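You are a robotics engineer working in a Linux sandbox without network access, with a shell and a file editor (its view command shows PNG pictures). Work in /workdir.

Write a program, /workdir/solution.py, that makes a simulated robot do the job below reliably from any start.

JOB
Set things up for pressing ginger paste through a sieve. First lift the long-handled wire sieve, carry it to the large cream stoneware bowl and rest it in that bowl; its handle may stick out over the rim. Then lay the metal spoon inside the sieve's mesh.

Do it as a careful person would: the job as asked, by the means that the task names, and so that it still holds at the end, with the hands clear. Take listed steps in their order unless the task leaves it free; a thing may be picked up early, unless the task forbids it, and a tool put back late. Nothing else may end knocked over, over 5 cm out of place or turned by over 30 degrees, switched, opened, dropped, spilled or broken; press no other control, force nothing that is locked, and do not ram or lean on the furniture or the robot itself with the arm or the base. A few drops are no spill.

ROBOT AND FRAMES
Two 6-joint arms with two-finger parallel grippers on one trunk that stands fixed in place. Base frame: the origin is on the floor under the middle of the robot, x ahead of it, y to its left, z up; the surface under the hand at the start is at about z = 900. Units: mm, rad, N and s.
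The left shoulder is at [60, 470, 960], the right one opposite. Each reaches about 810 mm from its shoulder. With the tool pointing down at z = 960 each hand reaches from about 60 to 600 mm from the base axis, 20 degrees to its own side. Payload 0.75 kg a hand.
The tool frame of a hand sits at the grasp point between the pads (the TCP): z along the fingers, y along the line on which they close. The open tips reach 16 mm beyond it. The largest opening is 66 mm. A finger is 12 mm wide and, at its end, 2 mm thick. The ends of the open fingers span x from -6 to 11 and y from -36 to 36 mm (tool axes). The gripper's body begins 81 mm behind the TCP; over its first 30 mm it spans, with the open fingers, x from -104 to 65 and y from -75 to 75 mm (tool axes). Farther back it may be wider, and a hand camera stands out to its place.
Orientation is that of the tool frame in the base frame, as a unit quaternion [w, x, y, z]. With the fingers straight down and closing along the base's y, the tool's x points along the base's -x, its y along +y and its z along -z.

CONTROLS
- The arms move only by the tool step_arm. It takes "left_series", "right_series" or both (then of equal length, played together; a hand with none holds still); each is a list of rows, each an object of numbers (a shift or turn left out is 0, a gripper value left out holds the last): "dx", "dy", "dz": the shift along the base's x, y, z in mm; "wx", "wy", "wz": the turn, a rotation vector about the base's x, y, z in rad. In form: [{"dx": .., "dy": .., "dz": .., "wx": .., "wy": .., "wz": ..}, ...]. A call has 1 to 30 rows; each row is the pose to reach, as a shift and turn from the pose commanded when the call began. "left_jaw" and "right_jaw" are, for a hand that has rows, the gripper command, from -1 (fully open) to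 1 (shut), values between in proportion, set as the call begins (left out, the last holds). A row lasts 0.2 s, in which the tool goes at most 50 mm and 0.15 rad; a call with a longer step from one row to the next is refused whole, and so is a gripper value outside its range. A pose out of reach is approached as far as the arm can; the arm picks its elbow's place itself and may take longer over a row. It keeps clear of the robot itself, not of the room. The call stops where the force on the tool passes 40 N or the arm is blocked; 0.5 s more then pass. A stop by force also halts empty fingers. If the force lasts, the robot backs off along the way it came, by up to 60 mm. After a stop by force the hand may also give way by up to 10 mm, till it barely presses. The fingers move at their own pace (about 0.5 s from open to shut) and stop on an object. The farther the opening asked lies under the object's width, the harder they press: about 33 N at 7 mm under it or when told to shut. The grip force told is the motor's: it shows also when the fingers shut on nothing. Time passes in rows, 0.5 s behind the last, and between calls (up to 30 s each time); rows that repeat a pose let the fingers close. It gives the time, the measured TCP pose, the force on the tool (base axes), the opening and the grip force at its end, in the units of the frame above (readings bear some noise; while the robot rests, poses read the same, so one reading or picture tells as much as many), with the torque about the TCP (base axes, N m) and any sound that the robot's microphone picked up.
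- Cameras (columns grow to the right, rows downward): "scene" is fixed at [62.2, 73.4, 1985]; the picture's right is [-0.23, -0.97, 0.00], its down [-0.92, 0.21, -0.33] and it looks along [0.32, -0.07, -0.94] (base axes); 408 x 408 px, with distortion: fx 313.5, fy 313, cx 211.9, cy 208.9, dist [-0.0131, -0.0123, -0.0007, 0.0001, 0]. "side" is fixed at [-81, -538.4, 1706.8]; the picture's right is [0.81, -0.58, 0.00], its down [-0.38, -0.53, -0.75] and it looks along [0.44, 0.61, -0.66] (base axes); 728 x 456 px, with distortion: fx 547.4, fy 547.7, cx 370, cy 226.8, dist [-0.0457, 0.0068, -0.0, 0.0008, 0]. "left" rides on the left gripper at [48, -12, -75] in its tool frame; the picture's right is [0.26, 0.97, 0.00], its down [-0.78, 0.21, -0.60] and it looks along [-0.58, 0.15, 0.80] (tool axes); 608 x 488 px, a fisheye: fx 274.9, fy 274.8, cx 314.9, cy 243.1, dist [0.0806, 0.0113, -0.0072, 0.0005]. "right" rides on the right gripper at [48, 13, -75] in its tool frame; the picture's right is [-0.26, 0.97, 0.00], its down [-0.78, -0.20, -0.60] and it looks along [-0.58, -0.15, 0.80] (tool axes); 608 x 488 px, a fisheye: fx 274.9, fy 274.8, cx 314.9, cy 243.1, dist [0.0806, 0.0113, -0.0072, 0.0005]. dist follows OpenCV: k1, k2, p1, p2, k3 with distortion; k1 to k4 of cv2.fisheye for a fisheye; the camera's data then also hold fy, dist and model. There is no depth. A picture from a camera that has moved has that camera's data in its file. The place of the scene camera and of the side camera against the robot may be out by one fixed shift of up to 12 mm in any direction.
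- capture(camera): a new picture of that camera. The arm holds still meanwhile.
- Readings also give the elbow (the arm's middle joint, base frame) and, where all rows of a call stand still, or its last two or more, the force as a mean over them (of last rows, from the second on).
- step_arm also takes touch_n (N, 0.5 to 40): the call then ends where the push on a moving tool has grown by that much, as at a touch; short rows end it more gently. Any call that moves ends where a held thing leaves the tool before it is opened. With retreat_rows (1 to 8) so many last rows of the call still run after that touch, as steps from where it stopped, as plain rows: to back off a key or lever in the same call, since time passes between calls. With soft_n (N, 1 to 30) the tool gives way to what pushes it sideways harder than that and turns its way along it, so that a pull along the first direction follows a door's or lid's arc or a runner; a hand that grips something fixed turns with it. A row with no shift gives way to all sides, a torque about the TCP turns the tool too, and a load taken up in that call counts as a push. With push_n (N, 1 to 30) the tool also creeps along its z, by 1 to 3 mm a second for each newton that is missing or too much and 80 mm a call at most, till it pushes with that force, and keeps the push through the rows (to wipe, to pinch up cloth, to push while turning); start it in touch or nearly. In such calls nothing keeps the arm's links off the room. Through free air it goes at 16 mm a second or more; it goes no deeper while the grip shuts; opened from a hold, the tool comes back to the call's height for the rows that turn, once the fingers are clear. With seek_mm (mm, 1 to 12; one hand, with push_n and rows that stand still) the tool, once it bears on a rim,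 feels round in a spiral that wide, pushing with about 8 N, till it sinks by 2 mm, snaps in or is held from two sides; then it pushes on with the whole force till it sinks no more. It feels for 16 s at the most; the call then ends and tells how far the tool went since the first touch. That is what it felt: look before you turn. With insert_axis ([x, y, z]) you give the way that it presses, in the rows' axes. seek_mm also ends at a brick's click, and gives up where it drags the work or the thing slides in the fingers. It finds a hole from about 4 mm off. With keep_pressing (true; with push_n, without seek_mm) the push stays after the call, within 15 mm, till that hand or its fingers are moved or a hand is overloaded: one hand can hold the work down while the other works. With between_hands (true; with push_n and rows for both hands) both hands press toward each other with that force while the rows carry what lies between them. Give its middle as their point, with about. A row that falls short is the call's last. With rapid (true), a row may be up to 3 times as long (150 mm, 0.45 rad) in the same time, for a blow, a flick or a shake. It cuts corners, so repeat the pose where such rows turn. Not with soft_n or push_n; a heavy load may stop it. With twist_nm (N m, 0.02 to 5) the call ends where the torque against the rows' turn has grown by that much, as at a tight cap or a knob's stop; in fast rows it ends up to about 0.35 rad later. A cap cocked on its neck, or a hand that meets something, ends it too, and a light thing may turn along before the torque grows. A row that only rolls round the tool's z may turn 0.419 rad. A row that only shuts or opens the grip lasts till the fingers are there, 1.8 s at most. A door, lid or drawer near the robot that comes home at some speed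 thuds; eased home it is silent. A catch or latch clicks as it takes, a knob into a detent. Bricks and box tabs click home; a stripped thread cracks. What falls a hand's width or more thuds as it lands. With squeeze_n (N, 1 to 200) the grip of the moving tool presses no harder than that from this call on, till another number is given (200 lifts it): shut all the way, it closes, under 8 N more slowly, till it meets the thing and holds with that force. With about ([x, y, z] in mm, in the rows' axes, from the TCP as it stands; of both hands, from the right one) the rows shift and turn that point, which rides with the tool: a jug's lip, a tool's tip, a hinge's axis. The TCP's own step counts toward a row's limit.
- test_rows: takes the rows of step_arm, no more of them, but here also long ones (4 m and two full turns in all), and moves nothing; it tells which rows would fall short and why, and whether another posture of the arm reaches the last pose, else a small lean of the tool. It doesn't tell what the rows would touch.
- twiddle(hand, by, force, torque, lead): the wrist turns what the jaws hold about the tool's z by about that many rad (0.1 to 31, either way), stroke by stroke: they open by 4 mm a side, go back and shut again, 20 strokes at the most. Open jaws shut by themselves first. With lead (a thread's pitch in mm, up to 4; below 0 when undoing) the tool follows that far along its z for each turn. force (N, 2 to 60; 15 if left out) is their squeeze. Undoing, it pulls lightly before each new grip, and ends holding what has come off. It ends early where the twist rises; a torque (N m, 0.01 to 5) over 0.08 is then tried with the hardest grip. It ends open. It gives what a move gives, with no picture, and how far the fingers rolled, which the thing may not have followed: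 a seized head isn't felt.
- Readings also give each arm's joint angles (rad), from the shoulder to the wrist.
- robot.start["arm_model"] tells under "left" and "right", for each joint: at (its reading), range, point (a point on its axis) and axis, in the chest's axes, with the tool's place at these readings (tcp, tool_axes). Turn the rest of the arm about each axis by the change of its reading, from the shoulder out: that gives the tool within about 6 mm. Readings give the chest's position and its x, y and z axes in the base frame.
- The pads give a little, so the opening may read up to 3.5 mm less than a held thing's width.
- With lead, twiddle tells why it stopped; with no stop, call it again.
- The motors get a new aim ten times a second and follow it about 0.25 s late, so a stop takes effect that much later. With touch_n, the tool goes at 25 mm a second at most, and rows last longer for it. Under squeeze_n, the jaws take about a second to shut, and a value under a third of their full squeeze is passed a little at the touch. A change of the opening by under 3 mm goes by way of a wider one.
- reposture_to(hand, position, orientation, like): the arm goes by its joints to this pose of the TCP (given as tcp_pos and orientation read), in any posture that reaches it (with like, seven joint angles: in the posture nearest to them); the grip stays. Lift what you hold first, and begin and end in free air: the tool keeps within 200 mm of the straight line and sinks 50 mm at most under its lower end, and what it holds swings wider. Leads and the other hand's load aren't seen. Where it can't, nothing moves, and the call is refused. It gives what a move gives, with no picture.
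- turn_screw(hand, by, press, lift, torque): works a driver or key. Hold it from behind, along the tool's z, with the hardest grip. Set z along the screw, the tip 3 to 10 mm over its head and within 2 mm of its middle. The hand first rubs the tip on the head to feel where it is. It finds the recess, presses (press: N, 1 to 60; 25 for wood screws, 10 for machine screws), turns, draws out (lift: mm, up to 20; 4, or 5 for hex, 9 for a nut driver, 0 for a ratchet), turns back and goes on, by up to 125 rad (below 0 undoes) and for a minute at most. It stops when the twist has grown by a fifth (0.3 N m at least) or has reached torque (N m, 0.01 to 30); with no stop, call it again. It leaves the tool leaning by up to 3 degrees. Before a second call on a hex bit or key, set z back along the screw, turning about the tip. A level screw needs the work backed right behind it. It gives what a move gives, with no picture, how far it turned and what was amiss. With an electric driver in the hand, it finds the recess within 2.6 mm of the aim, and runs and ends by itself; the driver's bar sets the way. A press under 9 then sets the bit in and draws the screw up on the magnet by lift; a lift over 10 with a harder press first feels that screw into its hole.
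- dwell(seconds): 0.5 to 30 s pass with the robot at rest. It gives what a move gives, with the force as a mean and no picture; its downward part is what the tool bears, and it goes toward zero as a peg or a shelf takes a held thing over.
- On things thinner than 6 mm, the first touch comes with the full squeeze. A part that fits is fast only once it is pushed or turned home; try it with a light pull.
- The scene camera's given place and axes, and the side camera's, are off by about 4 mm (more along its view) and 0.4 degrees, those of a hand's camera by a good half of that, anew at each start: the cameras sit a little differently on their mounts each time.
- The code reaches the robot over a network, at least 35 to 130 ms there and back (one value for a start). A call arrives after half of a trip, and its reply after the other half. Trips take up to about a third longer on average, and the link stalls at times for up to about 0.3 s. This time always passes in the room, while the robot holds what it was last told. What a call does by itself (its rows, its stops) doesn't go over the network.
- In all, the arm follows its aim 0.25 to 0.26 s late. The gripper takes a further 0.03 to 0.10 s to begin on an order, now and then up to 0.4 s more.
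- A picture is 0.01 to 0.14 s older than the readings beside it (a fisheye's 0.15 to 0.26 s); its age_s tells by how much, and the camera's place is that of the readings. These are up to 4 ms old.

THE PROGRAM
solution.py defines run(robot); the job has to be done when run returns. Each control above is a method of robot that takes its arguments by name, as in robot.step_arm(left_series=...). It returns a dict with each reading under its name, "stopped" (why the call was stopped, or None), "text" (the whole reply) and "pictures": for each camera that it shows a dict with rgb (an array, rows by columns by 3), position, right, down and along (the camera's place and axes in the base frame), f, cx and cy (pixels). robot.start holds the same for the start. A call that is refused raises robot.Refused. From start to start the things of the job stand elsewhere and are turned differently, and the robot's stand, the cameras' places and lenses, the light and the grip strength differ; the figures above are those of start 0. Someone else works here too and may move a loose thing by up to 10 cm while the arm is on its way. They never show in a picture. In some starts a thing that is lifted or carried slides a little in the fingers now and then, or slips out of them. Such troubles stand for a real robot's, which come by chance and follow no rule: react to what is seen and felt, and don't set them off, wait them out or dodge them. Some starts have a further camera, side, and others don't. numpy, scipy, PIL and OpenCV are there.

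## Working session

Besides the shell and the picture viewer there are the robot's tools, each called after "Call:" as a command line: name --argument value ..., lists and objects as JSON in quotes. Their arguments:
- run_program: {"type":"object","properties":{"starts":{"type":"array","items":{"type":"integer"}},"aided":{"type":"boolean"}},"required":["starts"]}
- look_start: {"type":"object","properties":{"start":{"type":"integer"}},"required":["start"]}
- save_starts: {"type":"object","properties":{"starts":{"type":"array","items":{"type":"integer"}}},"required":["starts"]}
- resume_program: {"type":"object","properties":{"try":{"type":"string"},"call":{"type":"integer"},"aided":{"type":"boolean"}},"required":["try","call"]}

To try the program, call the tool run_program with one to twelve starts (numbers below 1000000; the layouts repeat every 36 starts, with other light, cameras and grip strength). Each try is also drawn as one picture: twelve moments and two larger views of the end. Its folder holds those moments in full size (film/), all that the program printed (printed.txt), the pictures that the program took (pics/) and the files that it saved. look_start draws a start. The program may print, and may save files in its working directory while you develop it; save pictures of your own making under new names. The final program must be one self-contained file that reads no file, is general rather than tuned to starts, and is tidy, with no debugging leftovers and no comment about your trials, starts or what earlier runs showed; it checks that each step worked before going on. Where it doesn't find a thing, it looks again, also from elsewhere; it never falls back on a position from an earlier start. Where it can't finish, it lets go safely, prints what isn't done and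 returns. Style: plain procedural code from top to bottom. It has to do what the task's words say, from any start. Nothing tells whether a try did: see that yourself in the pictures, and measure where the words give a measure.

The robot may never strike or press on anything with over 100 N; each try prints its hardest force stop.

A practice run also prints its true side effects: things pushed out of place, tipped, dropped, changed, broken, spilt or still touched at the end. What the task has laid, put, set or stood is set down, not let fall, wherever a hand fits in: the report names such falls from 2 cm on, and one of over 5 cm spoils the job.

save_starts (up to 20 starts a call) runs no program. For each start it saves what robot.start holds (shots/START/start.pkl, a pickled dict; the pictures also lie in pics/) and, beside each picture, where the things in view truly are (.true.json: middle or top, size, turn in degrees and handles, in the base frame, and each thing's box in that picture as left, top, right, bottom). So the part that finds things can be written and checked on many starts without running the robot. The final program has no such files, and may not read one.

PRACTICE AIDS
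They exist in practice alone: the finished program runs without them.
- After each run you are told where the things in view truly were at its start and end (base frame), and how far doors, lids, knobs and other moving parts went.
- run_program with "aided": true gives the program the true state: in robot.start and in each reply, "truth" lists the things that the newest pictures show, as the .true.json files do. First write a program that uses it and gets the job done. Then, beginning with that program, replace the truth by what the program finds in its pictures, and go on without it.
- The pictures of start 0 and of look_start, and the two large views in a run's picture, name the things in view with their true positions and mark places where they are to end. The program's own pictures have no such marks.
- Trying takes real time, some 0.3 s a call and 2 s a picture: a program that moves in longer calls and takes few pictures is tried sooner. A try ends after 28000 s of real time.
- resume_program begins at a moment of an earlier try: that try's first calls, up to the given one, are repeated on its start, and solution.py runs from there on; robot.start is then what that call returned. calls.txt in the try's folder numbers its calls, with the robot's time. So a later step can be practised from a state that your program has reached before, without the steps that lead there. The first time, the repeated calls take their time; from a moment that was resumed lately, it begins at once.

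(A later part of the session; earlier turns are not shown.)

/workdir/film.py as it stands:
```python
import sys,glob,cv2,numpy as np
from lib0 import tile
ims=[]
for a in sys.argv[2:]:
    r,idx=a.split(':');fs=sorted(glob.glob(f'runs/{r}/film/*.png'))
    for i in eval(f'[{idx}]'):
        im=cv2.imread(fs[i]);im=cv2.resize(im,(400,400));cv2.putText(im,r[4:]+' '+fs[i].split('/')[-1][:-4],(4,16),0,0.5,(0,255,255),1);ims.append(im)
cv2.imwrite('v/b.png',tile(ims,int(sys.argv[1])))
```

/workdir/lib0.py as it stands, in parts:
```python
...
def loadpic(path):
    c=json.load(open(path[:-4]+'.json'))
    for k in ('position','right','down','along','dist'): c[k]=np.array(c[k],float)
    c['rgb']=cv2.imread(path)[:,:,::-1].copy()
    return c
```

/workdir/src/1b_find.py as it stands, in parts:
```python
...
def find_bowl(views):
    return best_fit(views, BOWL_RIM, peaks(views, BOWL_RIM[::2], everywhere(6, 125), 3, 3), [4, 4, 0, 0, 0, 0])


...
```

```bash
cd /workdir; cat dl.py | head -30; cat > t_track.py <<'EOF'
from dl import *
run=glob.glob(f'runs/{sys.argv[1]}*')[0]
caps=[l.split() for l in open(run+'/calls.txt') if 'capture' in l]
files=[f for f in sorted(glob.glob(run+'/pics/*.png')) if '/000_' not in f]
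for c,f in zip(caps,files):
    if f.endswith('scene.png'):
        v=loadpic(f);p,s=find_bowl([v]);print(c[0],c[1],p[:2].round(),'%.2f'%s)
EOF
OMP_NUM_THREADS=1 python t_track.py 040_start1019
```

```text
import sys,time,re,json,glob,os
exec(''.join(open(f'/workdir/src/{n}.py').read() for n in('0_head','1_vision','1b_find','2_plan')))
from lib0 import load,tile,save,loadpic
cv2.setNumThreads(1)
np.set_printoptions(suppress=True,precision=1,linewidth=190)
MOUNT={'right':([48,13,-75],[-0.26,0.97,0],[-0.58,-0.15,0.80]),'left':([48,-12,-75],[0.26,0.97,0],[-0.58,0.15,0.80])}
def cam_hand(c,hand):
    p,r,a=[np.array(v,float) for v in MOUNT[hand]]
    R=Rot.align_vectors([c['right'],c['along']],[r,a])[0]
    return posed(c['position']-R.apply(p),R*TOOL_DOWN)
def prep(c,hand=None,width=40,weight=1):
    if hand: c['mask']=past_fingers(c,cam_hand(c,hand),width)
    else: c['mask']=np.ones(c['rgb'].shape[:2],np.uint8)
    c['mask'][[0,-1]]=0;c['mask'][:,[0,-1]]=0;c['weight']=weight
    c['field']=feature_field(c['rgb'],c['mask']);return c
def draw(c,items,sc=1,mask=True):
    im=c['rgb'].copy()
    if mask and 'mask' in c: im[(cv2.dilate(c['mask'],np.ones((3,3)))-c['mask'])>0]=(0,160,255)
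    im=cv2.resize(im,None,fx=sc,fy=sc,interpolation=cv2.INTER_CUBIC if sc>1 else cv2.INTER_AREA).copy()
    for model,pose in items:
        if pose is None: continue
        u,v=project(c,placed(pose,model))
        for a,b,w in zip(u,v,model[:,6]+model[:,7] if model.shape[1]>6 else np.ones(len(u))): cv2.circle(im,(int((a+.5)*sc),int((b+.5)*sc)),1,(0,255,0) if w>0 else (255,0,0),-1)
    return im
def label(im,t):
    cv2.putText(im,t,(4,16),0,0.5,(0,0,0),3);cv2.putText(im,t,(4,16),0,0.5,(255,255,0),1);return imTraceback (most recent call last):
  File "/workdir/t_track.py", line 7, in <module>
    v=loadpic(f);p,s=find_bowl([v]);print(c[0],c[1],p[:2].round(),'%.2f'%s)
                     ~~~~~~~~~^^^^^
  File "<string>", line 301, in find_bowl
  File "<string>", line 208, in peaks
  File "<string>", line 175, in scores
KeyError: 'field'
```

```bash
cd /workdir && sed -i 's/v=loadpic(f);/v=prep(loadpic(f));/' t_track.py; OMP_NUM_THREADS=1 python t_track.py 040_start1019; python film.py 6 040_start1019:2,3,4,8,9,10
```

```text
5 7.0 [397. 118.] 0.91
13 26.3 [396. 122.] 0.78
40 70.7 [423. 130.] 0.78
46 77.3 [421. 130.] 0.79
61 102.9 [424. 132.] 0.90
100 185.5 [424. 132.] 0.90
109 208.8 [425. 134.] 0.67
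136 252.5 [422. 130.] 0.74
149 273.8 [422. 130.] 0.90
```

```bash
cd /workdir; cat build.sh; wc -l src/*.py; cat src/0_head.py; cat src/4_act.py
```

```text
#!/bin/sh
cd /workdir; cat src/0_head.py src/1_vision.py src/1b_find.py src/2_plan.py src/3_move.py src/4_act.py > solution.py
[ "$1" = clean ] || cat src/debug.py >> solution.py
python -m pyflakes solution.py 2>/dev/null || python -c "import ast;ast.parse(open('/workdir/solution.py').read())"
   74 src/0_head.py
  146 src/1_vision.py
  156 src/1b_find.py
  305 src/2_plan.py
  103 src/3_move.py
  361 src/4_act.py
   87 src/debug.py
   41 src/probe1.py
   43 src/probe2.py
    8 src/probe3.py
   27 src/probe_lib.py
 1351 total
"""Rest the wire sieve in the stoneware bowl, then lay the spoon in its mesh.

A pose is [x, y, z, yaw, pitch, roll] in mm and degrees; a positive pitch lifts the +x end.
The frame of a hand sits at the TCP, with z back along the fingers and its camera on the -x side.
"""
from collections import Counter

import cv2
import numpy as np
from scipy.spatial import cKDTree
from scipy.spatial.transform import Rotation as Rot

COUNTER = 900.0
HANDS = ("right", "left")
SHOULDER = {"right": np.array([60.0, -470.0, 960.0]), "left": np.array([60.0, 470.0, 960.0])}
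UPPER_ARM, FOREARM, WRIST = 305.9, 299.9, 199.7
# From shoulder to wrist; beyond the easy stretch, joint friction can pass for a push.
EASY_STRETCH, STRETCH, FULL_STRETCH = 572.0, 586.0, 599.0
PARK = {"right": np.array([300, -470, 1260, 25, 28, 0.0]), "left": np.array([300, 470, 1260, -35, 28, 0.0])}
EYE = np.array([-48, 0, 75, 0, 0, 0.0])
TARGET = {"sieve": "bowl", "spoon": "sieve"}
TOOL_DOWN = Rot.from_quat([0, 1, 0, 0])
RNG = np.random.default_rng(0)


# Poses and shapes

def turns(poses):
    return Rot.from_euler("ZYX", np.asarray(poses, float)[..., 3:] * [1, -1, 1], degrees=True)


def posed(place, turn):
    return np.concatenate([place, turn.as_euler("ZYX", degrees=True) * [1, -1, 1]], -1)


def chain(outer, inner):
    """The pose inner, given in the frame outer, in the frame that outer is given in."""
    outer, inner = np.asarray(outer, float), np.asarray(inner, float)
    return posed(outer[..., :3] + turns(outer).apply(inner[..., :3]), turns(outer) * turns(inner))


def invert(pose):
    back = turns(pose).inv()
    return posed(-back.apply(np.asarray(pose, float)[..., :3]), back)


def placed(poses, points):
    """Points of a shape at each of the poses."""
    return points[:, :3] @ turns(poses).as_matrix().swapaxes(-1, -2) + np.asarray(poses)[..., None, :3]


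def wrap(degrees):
    return (degrees + 180) % 360 - 180


def apart(a, b):
    return np.linalg.norm(np.asarray(a)[..., :2] - np.asarray(b)[..., :2], axis=-1)


def raised(pose, mm):
    return pose + np.array([0, 0, mm, 0, 0, 0])


def grid(*ranges):
    return np.stack(np.meshgrid(*ranges, indexing="ij"), -1).reshape(-1, len(ranges)).astype(float)


def ring(rx, ry=None, x=0.0, z=0.0, count=72):
    a = np.linspace(0, 2 * np.pi, count + 1)
    return np.c_[x + rx * np.cos(a), (ry or rx) * np.sin(a), np.full(count + 1, z)]


def balls(points, radius):
    return np.c_[points, np.full(len(points), radius)]


# Looking

def picture(job, name):
    view = dict(job["robot"].capture(camera=name)["pictures"][name], weight=1.0)
    mask = np.pad(np.ones(np.subtract(view["rgb"].shape[:2], 2), np.uint8), 1)
    if name in HANDS:
        mask &= past_fingers(view, hand_pose(job, name), opening(job, name))
    return dict(view, field=feature_field(view["rgb"], mask))


def room_views(job):
    return [picture(job, name) for name in job["robot"].start["pictures"] if name not in HANDS]


def seek(job, finder, views, least):
    """The pose that the finder gives; where the views don't show the thing, the hands look from elsewhere."""
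    pose, score = finder(views)
    for y, pitch in ((250, 20), (100, 35)):
        for hand, side in zip(HANDS, (-1, 1)):
            if score < least:
                glide(job, hand, np.array([350, side * y, 1200, -40 * side, pitch, 0.0]))
                pose, score = finder([picture(job, hand)])
                park(job, hand)
    return pose if score >= least else None


def beside(views, job, *names):
    """The views with the named things blanked out."""
    outlines = {"bowl": [np.r_[ring(136), ring(80, z=-125)]],
                "sieve": [np.r_[ring(94), ring(50, z=-70)], grid([-112, 244], [-18, 18], [0])]}
    for name in names:
        for outline in outlines[name]:
            views = without(views, placed(job[name], outline))
    return views


def survey(job):
    """Park the hands and find bowl, sieve and clutter; gives the room's views with these blanked, or None."""
    for hand in HANDS:
        park(job, hand)
    fixed = room_views(job)
    job["bowl"] = seek(job, find_bowl, fixed, 0.55)
    if job["bowl"] is None:
        return None
    inside = find_sieve_in_bowl(fixed, job["bowl"])
    job["sieve"] = seek(job, lambda views: max(inside, find_sieve(beside(views, job, "bowl")), key=lambda fit: fit[1]),
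                        fixed, 0.33)
    if job["sieve"] is None:
        return None
    if job["ground"] is None:
        job["ground"] = np.array([job["bowl"], *chain(job["sieve"], grid([-60, 150], *[[0]] * 5))])[:, :2]
    marks = np.r_[shifted(BOWL_RIM, job["bowl"]), shifted(SIEVE_WIRE, job["sieve"])]
    views = beside(fixed + [aligned(picture(job, hand), marks) for hand in HANDS], job, "bowl", "sieve")
    job["clutter"] = np.zeros((0, 3))
    for name in CLUTTER:
        pose, score = find_clutter(views, name, job["ground"][:3])
        if score > 0.3:
            solid = placed(pose, CLUTTER[name][2])
            job["clutter"], views = np.r_[job["clutter"], solid], without(views, solid)
    return views[:len(fixed)]


def sight(job, hand, name, swing, anchor=0):
    """Where the hand's camera sees the thing, near where it is thought to be; None if it isn't there.

    The pose fits best at anchor mm along the thing; its yaw may differ by swing degrees from what was thought.
    """
    view, pose = picture(job, hand), job[name]
    lying = name == "sieve" and not in_bowl(job)
    if name == "bowl":
        search = bowl_outline(view["position"] - pose[:3]), [pose], swing, 6
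    elif name == "spoon":
        search = spoon_outline(placed(invert(pose), view["position"][None])[0]), [pose], swing, 2
    elif lying:
        search = SIEVE, [on_counter(name, *pose[[0, 1, 3]]) + tip for tip in (0, TIPPED)], swing, 5
    else:
        search = SIEVE, [pose], swing, 6
    seen, score = find_near(view, *search)
    if score < 0.2 or (swing and abs(wrap(seen[3] - pose[3])) > 20):
        return None
    if lying:
        tipped = seen[4] + pose[4] < -30
        pose = on_counter(name, 0, 0, seen[3]) + TIPPED * tipped + [0, 0, 0, 0, 0, np.clip(seen[5], -5, 5)]
    elif name == "sieve":
        pose = np.r_[pose[:3], seen[3], pose[4:]]
    at = [anchor, 0, 0, 0, 0, 0]
    return pose + (chain(seen, at) - chain(pose, at)) * [1, 1, 0, 0, 0, 0]


def locate_spoon(job, views):
    """The spoon on the counter; a weak likeness doesn't count where a hand has twice looked for it in vain."""
    def finder(views):
        pose, score = find_spoon(views, job["ground"][:3])
        vain = [place for place in job["mirages"] if (apart(job["mirages"], place) < 30).sum() > 1]
        if score > 0.33 or not vain:
            return pose, score
        for place in vain:
            views = without(views, placed(place, ring(100, 30)))
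        return find_spoon(views, job["ground"][:3])
    return seek(job, finder, views, 0.2)


def spoon_in_mesh(job):
    """Look into the sieve from above."""
    tree = surroundings(job, "sieve")
    hand, pose = overlook(job, tree)
    travel(job, hand, pose, tree)
    view = picture(job, hand)
    park(job, hand)
    sieve, score = find_near(view, SIEVE, [job["sieve"]], 16, 6)
    return score > 0.2 and find_spoon_in_sieve(view, sieve)[1] > 0.28


def in_bowl(job):
    return apart(job["sieve"], job["bowl"]) < 45


def shift_all(job, name, seen):
    """Bring the places from the room's cameras into line with where a hand sees one of the things."""
    shift = (seen - job[name]) * [1, 1, 0, 0, 0, 0]
    for key in ("bowl", "sieve", "spoon", "via"):
        if job[key] is not None:
            job[key] = job[key] + shift
    job["clutter"], job[name] = job["clutter"] + shift[:3], seen


def bowl_marks(job):
    return [find_bowl([view]) for view in room_views(job)]


def follow_bowl(job, name):
    """Shift the goal of the named thing as far as the room's cameras have seen the bowl move; True if it has."""
    marks = bowl_marks(job)
    score, old, new = max(((min(a[1], b[1]), a[0], b[0]) for a, b in zip(job["marks"], marks)), key=lambda mark: mark[0])
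    if score < 0.45 or apart(old, new) < 10:
        return False
    job["marks"] = marks
    for key in ("bowl", "sieve") if name == "spoon" else ("bowl",):
        job[key] = job[key] + (new - old) * [1, 1, 0, 0, 0, 0]
    return True


# Handling

def holds(job, hand, name):
    """A spoon gripped on its edge is too thin to show in the opening, but it raises the grip force."""
    width, force = opening(job, hand), job["reading"][hand + "_grasp_force"]
    if name == "sieve":
        return 16 < width < 34
    return 0.8 < width < 42 or (width < 42 and force > 1.07 * job["idle force"][hand])


def inspect_goal(job, hand, name, grip):
    """Look at where the thing is to go with the hand still empty; gives the pose seen, or None."""
    target, tree = TARGET[name], surroundings(job, "sieve")
    goal = chain(plan_rest(job, name, hand, carried(name, grip))[1], carried(name, grip))
    if not travel(job, hand, lookout(hand, goal, job[target], tree), tree):
        return None
    job["marks"] = bowl_marks(job)
    seen = sight(job, hand, target, 16 if target == "sieve" else 0)
    if seen is None or apart(seen, job[target]) > 45:
        return None
    shift_all(job, target, seen)
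    return seen


def approach(job, hand, name, grip):
    """Bring the hand close to the thing, correcting its place on the way; False if it isn't found there."""
    tree = surroundings(job, "sieve")
    middle = chain(job[name], [50 if name == "sieve" else 20, 0, 0, 0, 0, 0])
    marks = placed(job[name], SPOON_SOLID[[1, 4, 7]]) if name == "spoon" else None
    if not travel(job, hand, lookout(hand, chain(job[name], grip), middle, tree, marks), tree):
        return False
    seen = sight(job, hand, name, 12 if name == "sieve" else 32, grip[0])
    if seen is None or apart(seen, job[name]) > 45:
        job["mirages"] += [job[name]] if name == "spoon" else []
        return False
    shift_all(job, name, seen)
    set_jaws(job, hand, 54 if name == "sieve" else 4 if dragging(name, grip) else 42, rows=2)
    for _ in range(2):
        tree = obstacles(job, name)
        if not travel(job, hand, threshold(hand, chain(job[name], grip), tree), tree):
            return False
        if dragging(name, grip):  # from so low down, the camera can't judge the range
            break
        seen = sight(job, hand, name, 12 if name == "sieve" else 0, grip[0])
        change = np.inf if seen is None else apart(chain(seen, grip), chain(job[name], grip))
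        if change > 32:
            return False
        shift_all(job, name, seen)
        if change < 10:
            break
    return True


def hanging(pose):
    """How far the hand must rise from this pose for the sieve to lean on it, with the mesh still on the counter."""
    return COUNTER + 75 + 117 * np.sin(np.radians(LEANING - pose[4])) - pose[2]


def grip_sieve(job, hand, grip):
    """Raise the handle in a light grip, so that it turns till its end bears on the hand, and only then grip hard.

    The fingers converge toward their tips, so the opening tells how deep the handle lies between them:
    too shallow and it slips out, too deep and the tips meet the bowl before the sieve does.
    """
    goal = chain(job["sieve"], grip)
    rise = hanging(goal) + 6
    for narrowest, widest in ((20.8, 23), (20.5, 23.1), (16, 23.5)):
        if not settle(job, hand, goal, 10):
            break
        set_jaws(job, hand, 0, squeeze=12)
        goal = np.r_[hand_pose(job, hand)[:3], goal[3:]]
        deeper = -6 if 16 < opening(job, hand) <= narrowest else 8
        if narrowest < opening(job, hand) < widest:
            settle(job, hand, raised(goal, rise), 10)
            set_jaws(job, hand, 0)
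            if 16 < opening(job, hand) < 24:
                return True
            set_jaws(job, hand, 0, squeeze=5)
            settle(job, hand, goal, 8)
        set_jaws(job, hand, 54)
        goal = chain(goal, [0, 0, -deeper, 0, 0, 0])
    return False


def grip_spoon(job, hand, grip):
    """Shut the fingers in two stages, with their tips kept on the counter."""
    return (touch_down(job, hand, chain(job["spoon"], grip), 12)
            and bear_down(job, hand, **{hand + "_jaw": 1 - 16 / 33})
            and bear_down(job, hand, **{hand + "_jaw": 1}))


def drag_spoon(job, hand, grip):
    """Stretch the arm right out, set the fingertips on the far side of the spoon's head and draw it closer."""
    start, end = chain(job["spoon"], grip), chain(job["via"], grip)
    head, tips = chain(job["spoon"], HEAD), chain(start, [0, 0, -16, 0, 0, 0])
    outward = np.r_[start[:2] - SHOULDER[hand][:2], 0, 0, 0, 0] / apart(start, SHOULDER[hand])
    farthest = start + ((head - tips) @ outward + 32) * outward
    farthest[:3] -= overreach(hand, farthest[None], FULL_STRETCH)[0]
    if settle(job, hand, raised(start, 20), 12):
        shares = np.minimum(np.arange(1, 8) / 5, 1)[:, None]
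        play(job, hand, hand_pose(job, hand) + shares * (farthest - start))
        if sink(job, hand, start[2] - 15):
            way = np.r_[(end - start)[:3], wrap((end - start)[3:])]
            play(job, hand, hand_pose(job, hand) + np.linspace(0, way, 21)[1:], push_n=4, insert_axis=[0, 0, -1])
    lift(job, hand, 45)


def pick_up(job, hand, name, grip):
    """Shut the hand on the thing and lift it a little; True if it is held."""
    shut = grip_sieve(job, hand, grip) if name == "sieve" else grip_spoon(job, hand, grip)
    if not (shut and holds(job, hand, name)):
        return False
    lift(job, hand, 35)
    return holds(job, hand, name)


def carry(job, hand, name, grip, goal):
    return travel(job, hand, goal, obstacles(job, name), load_of(name, grip)) and holds(job, hand, name)


def let_go(job, hand):
    """Ease the grip so that the thing settles, then open and draw the hand off."""
    set_jaws(job, hand, 0, squeeze=2)
    set_jaws(job, hand, min(opening(job, hand) + 22, 66))
    lift(job, hand, 70)


def set_aside(job, hand, name, grip, place):
    """Set the held thing down on the counter."""
    goal = set_down_pose(name, grip, place)
    height = hanging(goal) if name == "sieve" else 0
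    for _ in range(2):
        if holds(job, hand, name) and not carry(job, hand, name, grip, raised(goal, height + 28)):
            lift(job, hand, 30)
        else:
            break
    if holds(job, hand, name) and name == "sieve":
        settle(job, hand, raised(goal, height - 12), 10)
        set_jaws(job, hand, 0, squeeze=5)
        settle(job, hand, goal, 8)
    elif holds(job, hand, name):
        touch_down(job, hand, goal, 14)
    let_go(job, hand)


def lay_in(job, hand, name, grip):
    """Carry the held thing over its goal and lower it in; False if it didn't get there."""
    for _ in range(4):
        cost, rest = plan_rest(job, name, hand, carried(name, grip))
        goal = chain(rest, carried(name, grip))
        if cost > 150 or not carry(job, hand, name, grip, raised(goal, 135 if name == "sieve" else 75)):
            return False
        if follow_bowl(job, name):
            continue
        if name == "spoon":
            return touch_down(job, hand, goal, 40, -6)
        return (settle(job, hand, raised(goal, 20), 12) and set_jaws(job, hand, 0, squeeze=9)
                and touch_down(job, hand, goal, 20))
    return False


def move(job, name):
    """One go at the thing: to its goal, or to a place where it can be gripped better."""
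    cost, hand, grip, job["via"] = plan_move(job, name)
    if cost > 100:
        return
    set_jaws(job, hand, 0)
    job["idle force"][hand] = job["reading"][hand + "_grasp_force"]
    set_jaws(job, hand, 66, rows=2)
    aim = inspect_goal(job, hand, name, grip) if job["via"] is None else job[TARGET[name]]
    if aim is None or not approach(job, hand, name, grip):
        job["setbacks"][hand, name] += 1
        return
    if dragging(name, grip):
        drag_spoon(job, hand, grip)
        return
    home, held = job[name], pick_up(job, hand, name, grip)
    if held and job["via"] is not None:
        set_aside(job, hand, name, grip, job["via"])
        return
    if held:
        job["carried"] = name
        shift_all(job, TARGET[name], aim)
    if held and lay_in(job, hand, name, grip):
        let_go(job, hand)
    else:
        job["setbacks"][hand, name] += 1
        set_aside(job, hand, name, grip, home)


def run(robot):
    job = {"robot": robot, "reading": robot.start, "ground": None, "via": None, "carried": None,
           "idle force": {}, "mirages": [], "setbacks": Counter()}
    trouble = "it did not work out in sixteen goes"
    for _ in range(16):
        views = survey(job)
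        if views is None:
            trouble = "the bowl or the sieve is nowhere to be seen"
            break
        if in_bowl(job):
            if job["carried"] == "spoon" and spoon_in_mesh(job):
                print("Done: the sieve rests in the bowl and the spoon lies in its mesh.")
                return
            job["spoon"] = locate_spoon(job, views)
            if job["spoon"] is None:
                trouble = "the spoon is nowhere to be seen"
                break
        else:
            pose, score = find_spoon(views, job["ground"][:3])
            job["spoon"] = pose if score > 0.2 else None
        if job["spoon"] is not None:
            job["ground"] = np.r_[job["ground"], job["spoon"][None, :2]][:4]
        move(job, "spoon" if in_bowl(job) else "sieve")
    for hand in HANDS:
        park(job, hand)
    placed_sieve = views is not None and in_bowl(job)
    print("Not done:", "the spoon is not in the sieve;" if placed_sieve else "sieve and spoon are not in place;", trouble)
```

```bash
cd /workdir; cat src/2_plan.py
```

```text
# Planning

BOWL_WALL = np.vstack([ring(r, z=z) for r, z in ((128, 0), (121, 0), (121, -25), (113, -50), (101, -75), (83, -100))])
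HAND_BODY = np.r_[balls(grid([0], [-50, -25, 0, 25, 50], [103]), 29), balls(grid([-12, 12], [-30, 30], [62]), 17),
                  balls(grid([0], [-24, 24], [32]), 13), balls(grid([-55], [-12, 12], [82]), 13),
                  balls([(-38, 0, 102)], 14), balls(grid([52, 80], [0], [108]), 28),
                  balls(grid([5], [0], [135, 157, 179, 200]), 26)]
ARM_RADII = np.array([22, 22, 22, 22, 22, 22, 24, 34, 42, 42, 38, 34, 34, 34])  # from the wrist toward the shoulder
LEANING = 45.0  # angle of the hand to the sieve at which the end of the handle bears on the hand
HANDLE_ASIDE = {"right": 180, "left": 125}  # yaw of a handle laid by that hand at which the left arm can reach past it
TIPPED = np.array([0, 0, 7, 0, -14.7, 0])  # from the sieve standing on its mesh to its handle lying on the counter
FINGERTIPS = balls(grid([0], [-22, 22], [-9, 8]), 7)
SIEVE_FRAME = np.r_[ring(88, count=36), grid(np.arange(100, 239, 11.5), [-11, 11], [0]), grid([-104], [-12, 12], [0])]
SIEVE_SOLID = np.r_[balls(SIEVE_FRAME[::2], 4), balls(np.r_[ring(45, z=-35, count=8), [(0, 0, -50)]], 30)]
HEAD = np.array([63, 0, 6, 0, 0, 0.0])
SPOON_SOLID = np.r_[balls(grid(np.arange(-90, 31, 20), [0], [7]), 6), balls(grid([50, 76], [0], [10]), 18)]


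def arm_joints(hand, poses):
    """Wrist, elbow, the wrist's distance from the shoulder, and its bend and twist in degrees."""
    _, across, back = turns(poses).as_matrix().transpose(2, 0, 1)
    wrist = poses[:, :3] + WRIST * back
    span = np.linalg.norm(wrist - SHOULDER[hand], axis=1, keepdims=True)
    out = (wrist - SHOULDER[hand]) / span
    up = ([0, 0, 1] - out * out[:, 2:]) / np.sqrt(1 - out[:, 2:] ** 2)
    along = np.minimum((span ** 2 + UPPER_ARM ** 2 - FOREARM ** 2) / (2 * span), UPPER_ARM)
    elbow = SHOULDER[hand] + along * out + np.sqrt(UPPER_ARM ** 2 - along ** 2) * up
    hinge = np.cross(back, wrist - elbow)
    bend = np.arctan2(np.linalg.norm(hinge, axis=1), ((elbow - wrist) * back).sum(1))
    twist = np.arctan2((np.cross(hinge, across) * back).sum(1), (hinge * across).sum(1))
    return wrist, elbow, span[:, 0], np.degrees(bend), np.degrees(twist)


def bearing(hand, poses):
    return np.degrees(np.arctan2(poses[..., 1] - SHOULDER[hand][1], poses[..., 0] - SHOULDER[hand][0]))


def reachable(hand, poses):
    _, _, span, bend, twist = arm_joints(hand, poses)
    twist = np.maximum(np.abs(twist), np.abs(wrap(poses[:, 3] - bearing(hand, poses))))
    return (span < STRETCH + 1) & (span > 280) & (bend > 17) & (bend < 121) & (twist < 160)


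def overreach(hand, poses, stretch):
    """The level shift by which each wrist lies beyond that stretch of the arm."""
    wrist = arm_joints(hand, poses)[0] - SHOULDER[hand]
    allowed = np.sqrt(np.maximum(stretch ** 2 - wrist[:, 2:] ** 2, 1))
    return wrist * [1, 1, 0] * np.maximum(1 - allowed / np.linalg.norm(wrist[:, :2], axis=1, keepdims=True), 0)


def drawn_in(hand, poses, stretch=STRETCH):
    """The poses, leant and then moved toward the shoulder where the arm is too short for them."""
    lean = np.cross(overreach(hand, poses, stretch), [0, 0, 1]) / WRIST
    lean /= np.maximum(np.linalg.norm(lean, axis=1, keepdims=True) / 0.2, 1)
    poses = posed(poses[:, :3], Rot.from_rotvec(lean) * turns(poses))
    return posed(poses[:, :3] - overreach(hand, poses, stretch), turns(poses))


def gap(tree, centres, radii):
    return (np.minimum(tree.query(centres, distance_upper_bound=80)[0], 80) - radii).min(-1)


def clearance(hand, poses, tree):
    """The least room in mm round hand and arm at each pose; far below zero if out of reach."""
    room = np.full(len(poses), -200.0)
    ok = reachable(hand, poses)
    if ok.any():
        wrist, elbow = arm_joints(hand, poses[ok])[:2]
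        arm = np.concatenate([np.linspace(wrist, elbow, 11, axis=1)[:, 1:],
                              np.linspace(elbow, SHOULDER[hand], 8, axis=1)[:, 1:5]], 1)
        body = placed(poses[ok], HAND_BODY)
        room[ok] = np.minimum(gap(tree, body, HAND_BODY[:, 3]), gap(tree, arm, ARM_RADII))
    return room


def crowding(room):
    return np.exp(np.minimum((15 - room) / 7, 20))


def between(hand, start, goal, count):
    """Poses from start to goal, swinging round the shoulder."""
    ends = np.array([start, goal], float)
    angle = bearing(hand, ends)
    polar = np.c_[angle, apart(ends, SHOULDER[hand]), ends[:, 2], wrap(ends[:, 3] - angle), ends[:, 4:]]
    a, r, z, twist, pitch, roll = np.linspace(*polar, count + 1)[1:].T
    x, y = SHOULDER[hand][0] + r * np.cos(np.radians(a)), SHOULDER[hand][1] + r * np.sin(np.radians(a))
    return drawn_in(hand, np.c_[x, y, z, a + twist, pitch, roll])


def headroom(hand, poses, tree, load):
    """Like clearance, but with the fingertips and with what they hold."""
    parts = FINGERTIPS if load is None else np.r_[FINGERTIPS, load]
    return np.minimum(clearance(hand, poses, tree), gap(tree, placed(poses, parts), parts[:, 3]))


def lookout(hand, goal, middle, tree, marks=None):
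    """A roomy pose near the goal in which the camera points at the middle of a thing, with nothing hiding the marks."""
    turn, pitch, share, back = grid(np.arange(-40, 41, 20), np.arange(-6, 49, 6), [0.3, 0.6, 0.9], [90, 120, 150, 180]).T
    aims = np.c_[goal[:3] + share[:, None] * (middle[:3] - goal[:3]), goal[3] + turn, pitch, 0 * turn]
    ideal = chain(aims, back[:, None] * [0, 0, 1, 0, 0, 0])
    poses = drawn_in(hand, ideal)
    cost = (turn / 30) ** 2 + ((pitch - min(goal[4], 30)) / 20) ** 2 + np.abs(back - 120) / np.where(back < 120, 10, 60)
    cost += ((1 - share) * apart(goal, middle) / 70) ** 2 + (apart(poses, ideal) / 15) ** 2
    cost += 12 * (turns(poses) * turns(ideal).inv()).magnitude() + crowding(headroom(hand, poses, tree, None) - 8)
    if marks is not None:
        sight_lines = np.linspace(chain(poses, EYE)[:, None, :3], marks, 20, axis=1).reshape(len(poses), -1, 3)
        cost += crowding(gap(tree, sight_lines, 18))
    return poses[cost.argmin()]


def overlook(job, tree):
    """The hand that can look most squarely into the sieve, and its pose for that."""
    yaw, pitch, back = grid(np.arange(-90, 91, 15), np.arange(-6, 49, 6), [130, 160]).T
    poses = chain(np.c_[np.tile(job["sieve"][:3], (len(yaw), 1)), yaw, pitch, 0 * yaw], back[:, None] * [0, 0, 1, 0, 0, 0])
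    eye = chain(invert(job["sieve"]), chain(poses, EYE))
    slant = apart(eye, [0, 0]) / eye[:, 2]
    cost = [crowding(headroom(hand, poses, tree, None) - 15) + stance_cost(hand, poses, tree, ()) for hand in HANDS]
    cost = np.array(cost) + (slant / 0.3) ** 2
    hand, best = np.unravel_index(cost.argmin(), cost.shape)
    return HANDS[hand], poses[best]


def threshold(hand, goal, tree):
    """The roomiest pose a few centimetres short of the goal."""
    poses = np.array([raised(chain(goal, [0, 0, back, 0, 0, 0]), up) for back, up in ((55, 0), (40, 15), (20, 30), (0, 45))])
    poses = drawn_in(hand, poses)
    return poses[np.minimum(clearance(hand, poses, tree), 15).argmax()]


def route(hand, start, goal, tree, load=None):
    """Corners of the roomiest way up, across and down, and the least room along it."""
    best = None
    for height in np.arange(goal[2], max(goal[2], 1190) + 1, 20):
        tops = np.array([raised(start, max(height - start[2], 0)), raised(goal, height - goal[2])])
        corners = [start, *drawn_in(hand, tops, EASY_STRETCH), *drawn_in(hand, goal[None])]
        poses = np.vstack([between(hand, a, b, n) for a, b, n in zip(corners, corners[1:], (6, 30, 6))])
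        room = headroom(hand, poses, tree, load)
        cost = crowding(room - 10).sum() + height / 15
        if best is None or cost < best[0]:
            best = cost, corners[1:], room.min()
    return best[1:]


def stance_cost(hand, poses, tree, rises=(35, 70, 110, 150)):
    """Low where the hand has room, also on its way down and up, and the arm some reach and twist to spare."""
    _, _, span, _, twist = arm_joints(hand, poses)
    room = clearance(hand, poses, tree)
    for rise in rises:
        roomy = room > 0
        if roomy.any():
            above = drawn_in(hand, raised(poses[roomy], rise), STRETCH if rise < 50 else EASY_STRETCH)
            room[roomy] = np.minimum(room[roomy], clearance(hand, above, tree))
    return crowding(room - 5) + 40 * (room < 3) + crowding(STRETCH - span + 8) / 2 + (twist / 140) ** 6


def grips_of(name):
    """Poses of a hand in the frame of the lying thing, and how much each is disliked."""
    if name == "sieve":
        grips = grid([116], [0], [-7], [180], np.arange(-5, 38, 3), [0])
        return grips, ((grips[:, 4] - 22) / 22) ** 2
    grips = grid([-70, -50, -30, -12, 0, 10, 20], [0], [16], [0, 180], np.r_[-8:33:8, 36:53:4], [0])
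    return grips, np.minimum(((grips[:, 0] - 8) / 22) ** 2, 2 + np.abs(grips[:, 0]) / 40) + ((grips[:, 4] - 15) / 40) ** 2


def carried(name, grips):
    """The grips as they are once the thing hangs in the hand: the spoon lines up, the sieve leans on the hand."""
    grips = np.array(grips, float)
    grips[..., 3], grips[..., 5] = 180 * np.round(grips[..., 3] / 180), 0
    if name == "sieve":
        grips[..., 4] = LEANING
    return grips


def rests_of(job, name):
    """Poses in which the thing lies at its goal, and how much each is disliked."""
    if name == "sieve":
        yaw, pitch = grid(np.arange(-180, 180, 5), [13, 16, 19, 22, 25]).T
        rests = chain(np.c_[np.tile(job["bowl"][:3], (len(yaw), 1)), yaw, 0 * yaw, 0 * yaw], [13, 0, -27, 0, 0, 0])
        rests[:, 4] = pitch
        return rests, ((pitch - 26) / 6) ** 2  # with the handle high, the mesh lands before the fingers meet the rim
    side, slope, roll = grid(np.arange(-180, 180, 10), [12, 20, 28], [-36, -18, 0, 18, 36]).T
    rests = spoon_across(job["sieve"], side, slope, 0)
    rests[:, 5] = roll
    room = gap(cKDTree(placed(job["bowl"], BOWL_WALL)), placed(rests, SPOON_SOLID), SPOON_SOLID[:, 3])
    return rests, ((slope - 25) / 14) ** 2 + (side / 180) ** 2 + (roll / 28) ** 2 + crowding(room + 16)


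def on_counter(name, x, y, yaw):
    z, pitch = (80, -6.3) if name == "sieve" else (0, 0)
    return np.stack(np.broadcast_arrays(x, y, COUNTER + z, yaw, pitch, 0), -1).astype(float)


def surroundings(job, *names):
    """A search tree of the clutter, the bowl and the named things."""
    shapes = {"sieve": SIEVE_FRAME, "spoon": SPOON_SOLID}
    parts = [placed(job[name], shapes[name]) for name in names if job[name] is not None]
    return cKDTree(np.vstack([job["clutter"], placed(job["bowl"], BOWL_WALL), *parts]))


def obstacles(job, name):
    return surroundings(job, "sieve") if name == "spoon" else surroundings(job)


def pair_costs(hand, things, grips, tree):
    """The stance cost of each grip (columns) on each pose of a thing (rows)."""
    poses = chain(np.repeat(things, len(grips), 0), np.tile(grips, (len(things), 1)))
    return stance_cost(hand, poses, tree).reshape(len(things), len(grips))


def spare_places(job, name, count):
    """Random clear poses on the counter, among the places where the things first stood."""
    x, y = (RNG.dirichlet([0.6] * len(job["ground"]), count) @ job["ground"]).T
    places = on_counter(name, x, y, RNG.uniform(-180, 180, count))
    solid = SIEVE_SOLID if name == "sieve" else SPOON_SOLID
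    points = placed(places, solid)
    clear = gap(surroundings(job, "spoon" if name == "sieve" else "sieve"), points, solid[:, 3]) > 22
    return places[clear & ((name == "sieve") | (points[..., 0].min(1) > job["ground"][:, 0].min() - 40))]


def plan_drag(job, hand, tree):
    """Cost, grip and end of the best way to draw the spoon closer with the fingertips in its head."""
    head = chain(job["spoon"], HEAD)
    turn, pitch, short, way = grid(range(-15, 16, 5), range(20, 57, 2), range(0, 41, 5), range(-40, 41, 10)).T
    ahead, zero = bearing(hand, head), 0 * turn
    tips = chain(np.r_[head[:3], ahead, 0, 0], np.c_[16 - short, zero, zero, turn, pitch, zero])
    pull = np.c_[-130 * np.cos(np.radians(ahead + way)), -130 * np.sin(np.radians(ahead + way)), zero, zero, zero - 16, zero]
    poses = [chain(tips + share * pull, [0, 0, 16, 0, 0, 0]) for share in (0, 0.3, 0.6, 1)]
    cost = stance_cost(hand, poses[0], tree) + (pitch / 56) ** 8 + short / 8 + (way / 40) ** 2
    for on_way in poses:
        cost += (crowding(clearance(hand, on_way, tree) - 8) + crowding(gap(tree, on_way[:, None, :3], 20))) / 3
    best = cost.argmin()
    grip = chain(invert(job["spoon"]), poses[0][best])
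    return cost[best], grip, chain(poses[-1][best], invert(grip))


def dragging(name, grip):
    return name == "spoon" and grip[0] > 30


def load_of(name, grip):
    """The held thing as balls in the hand's frame; the sieve may hang a little lower than it should."""
    solid, sags = (SIEVE_SOLID, (0, 9)) if name == "sieve" else (SPOON_SOLID, (0,))
    poses = [invert(carried(name, grip) + [0, 0, 0, 0, sag, 0]) for sag in sags]
    return np.vstack([np.c_[placed(pose, solid), solid[:, 3]] for pose in poses])


def set_down_pose(name, grip, place):
    """The pose of the hand when the thing that it holds lies at that place."""
    return chain(place, np.r_[grip[:3], carried(name, grip)[3], grip[4:]])


def passage_cost(job, name, hand, grip, place, tree):
    """Low if there is a roomy way for the held thing from where it lies to the place."""
    height = 90 if name == "sieve" else 35
    start, end = raised(chain(job[name], grip), height), raised(set_down_pose(name, grip, place), height)
    return crowding(route(hand, start, end, tree, load_of(name, grip))[1] + 6)


def plan_move(job, name):
    """The best way on: cost, hand, its pose on the lying thing, and where to regrip (None: straight to the goal)."""
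    tree = obstacles(job, name)
    grips, dislike = grips_of(name)
    rests, rest_cost = rests_of(job, name)
    skews = grid([0], [0], [0], np.arange(-40, 41, 10), [0], [-14, 0, 14]) if name == "spoon" else np.zeros((1, 6))
    tried = grips[:, None] + skews
    loose = grips[:, 0] < -25  # held by its tail, the spoon is only shifted low over the counter
    pick, picked, finish, options = {}, {}, {}, []
    for hand in HANDS:
        cost = pair_costs(hand, job[name][None], tried.reshape(-1, 6), tree).reshape(len(grips), -1)
        cost += (skews[:, 3] / 24) ** 2 + (skews[:, 5] / 16) ** 2
        pick[hand] = cost.min(1) + dislike + job["setbacks"][hand, name] * (1.5 + RNG.random(len(grips)))
        picked[hand] = tried[np.arange(len(grips)), cost.argmin(1)]
        finish[hand] = (pair_costs(hand, rests, carried(name, grips), tree) + rest_cost[:, None]).min(0) + 40 * loose
        total = pick[hand] + finish[hand]
        options.append((total.min(), hand, picked[hand][total.argmin()], None))
    places = spare_places(job, name, 2500)[:1200]
    if min(option[0] for option in options) > 5 and len(places):
        onward = np.full(len(places), np.inf)
        for hand in HANDS:
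            good = np.argsort(finish[hand] + dislike)[:40]
            cost = pair_costs(hand, places, grips[good], tree) + (finish[hand] + dislike)[good]
            onward = np.minimum(onward, cost.min(1))
        places, onward = places[np.argsort(onward)[:300]], np.sort(onward)[:300]
        for hand in HANDS:
            good = np.argsort(pick[hand])[:50]
            total = pair_costs(hand, places, grips[good], tree) + pick[hand][good] + onward[:, None] + 2.5
            for best in np.argsort(total.min(1))[:20]:
                grip = picked[hand][good[total[best].argmin()]]
                cost = total[best].min() + passage_cost(job, name, hand, grip, places[best], tree)
                options.append((cost, hand, grip, places[best]))
            if name == "spoon":
                cost, grip, via = plan_drag(job, hand, tree)
                options.append((cost + onward.min() + 6 + 2 * job["setbacks"][hand, name], hand, grip, via))
    return min(options, key=lambda option: option[0])


def plan_rest(job, name, hand, grip):
    """The cost and the pose of the best way to lay the held thing at its goal."""
    rests, rest_cost = rests_of(job, name)
    cost = stance_cost(hand, chain(rests, grip), obstacles(job, name)) + rest_cost
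    if name == "sieve":
        cost += (wrap(rests[:, 3] - HANDLE_ASIDE[hand]) / 25) ** 2
    return cost.min(), rests[cost.argmin()]
```

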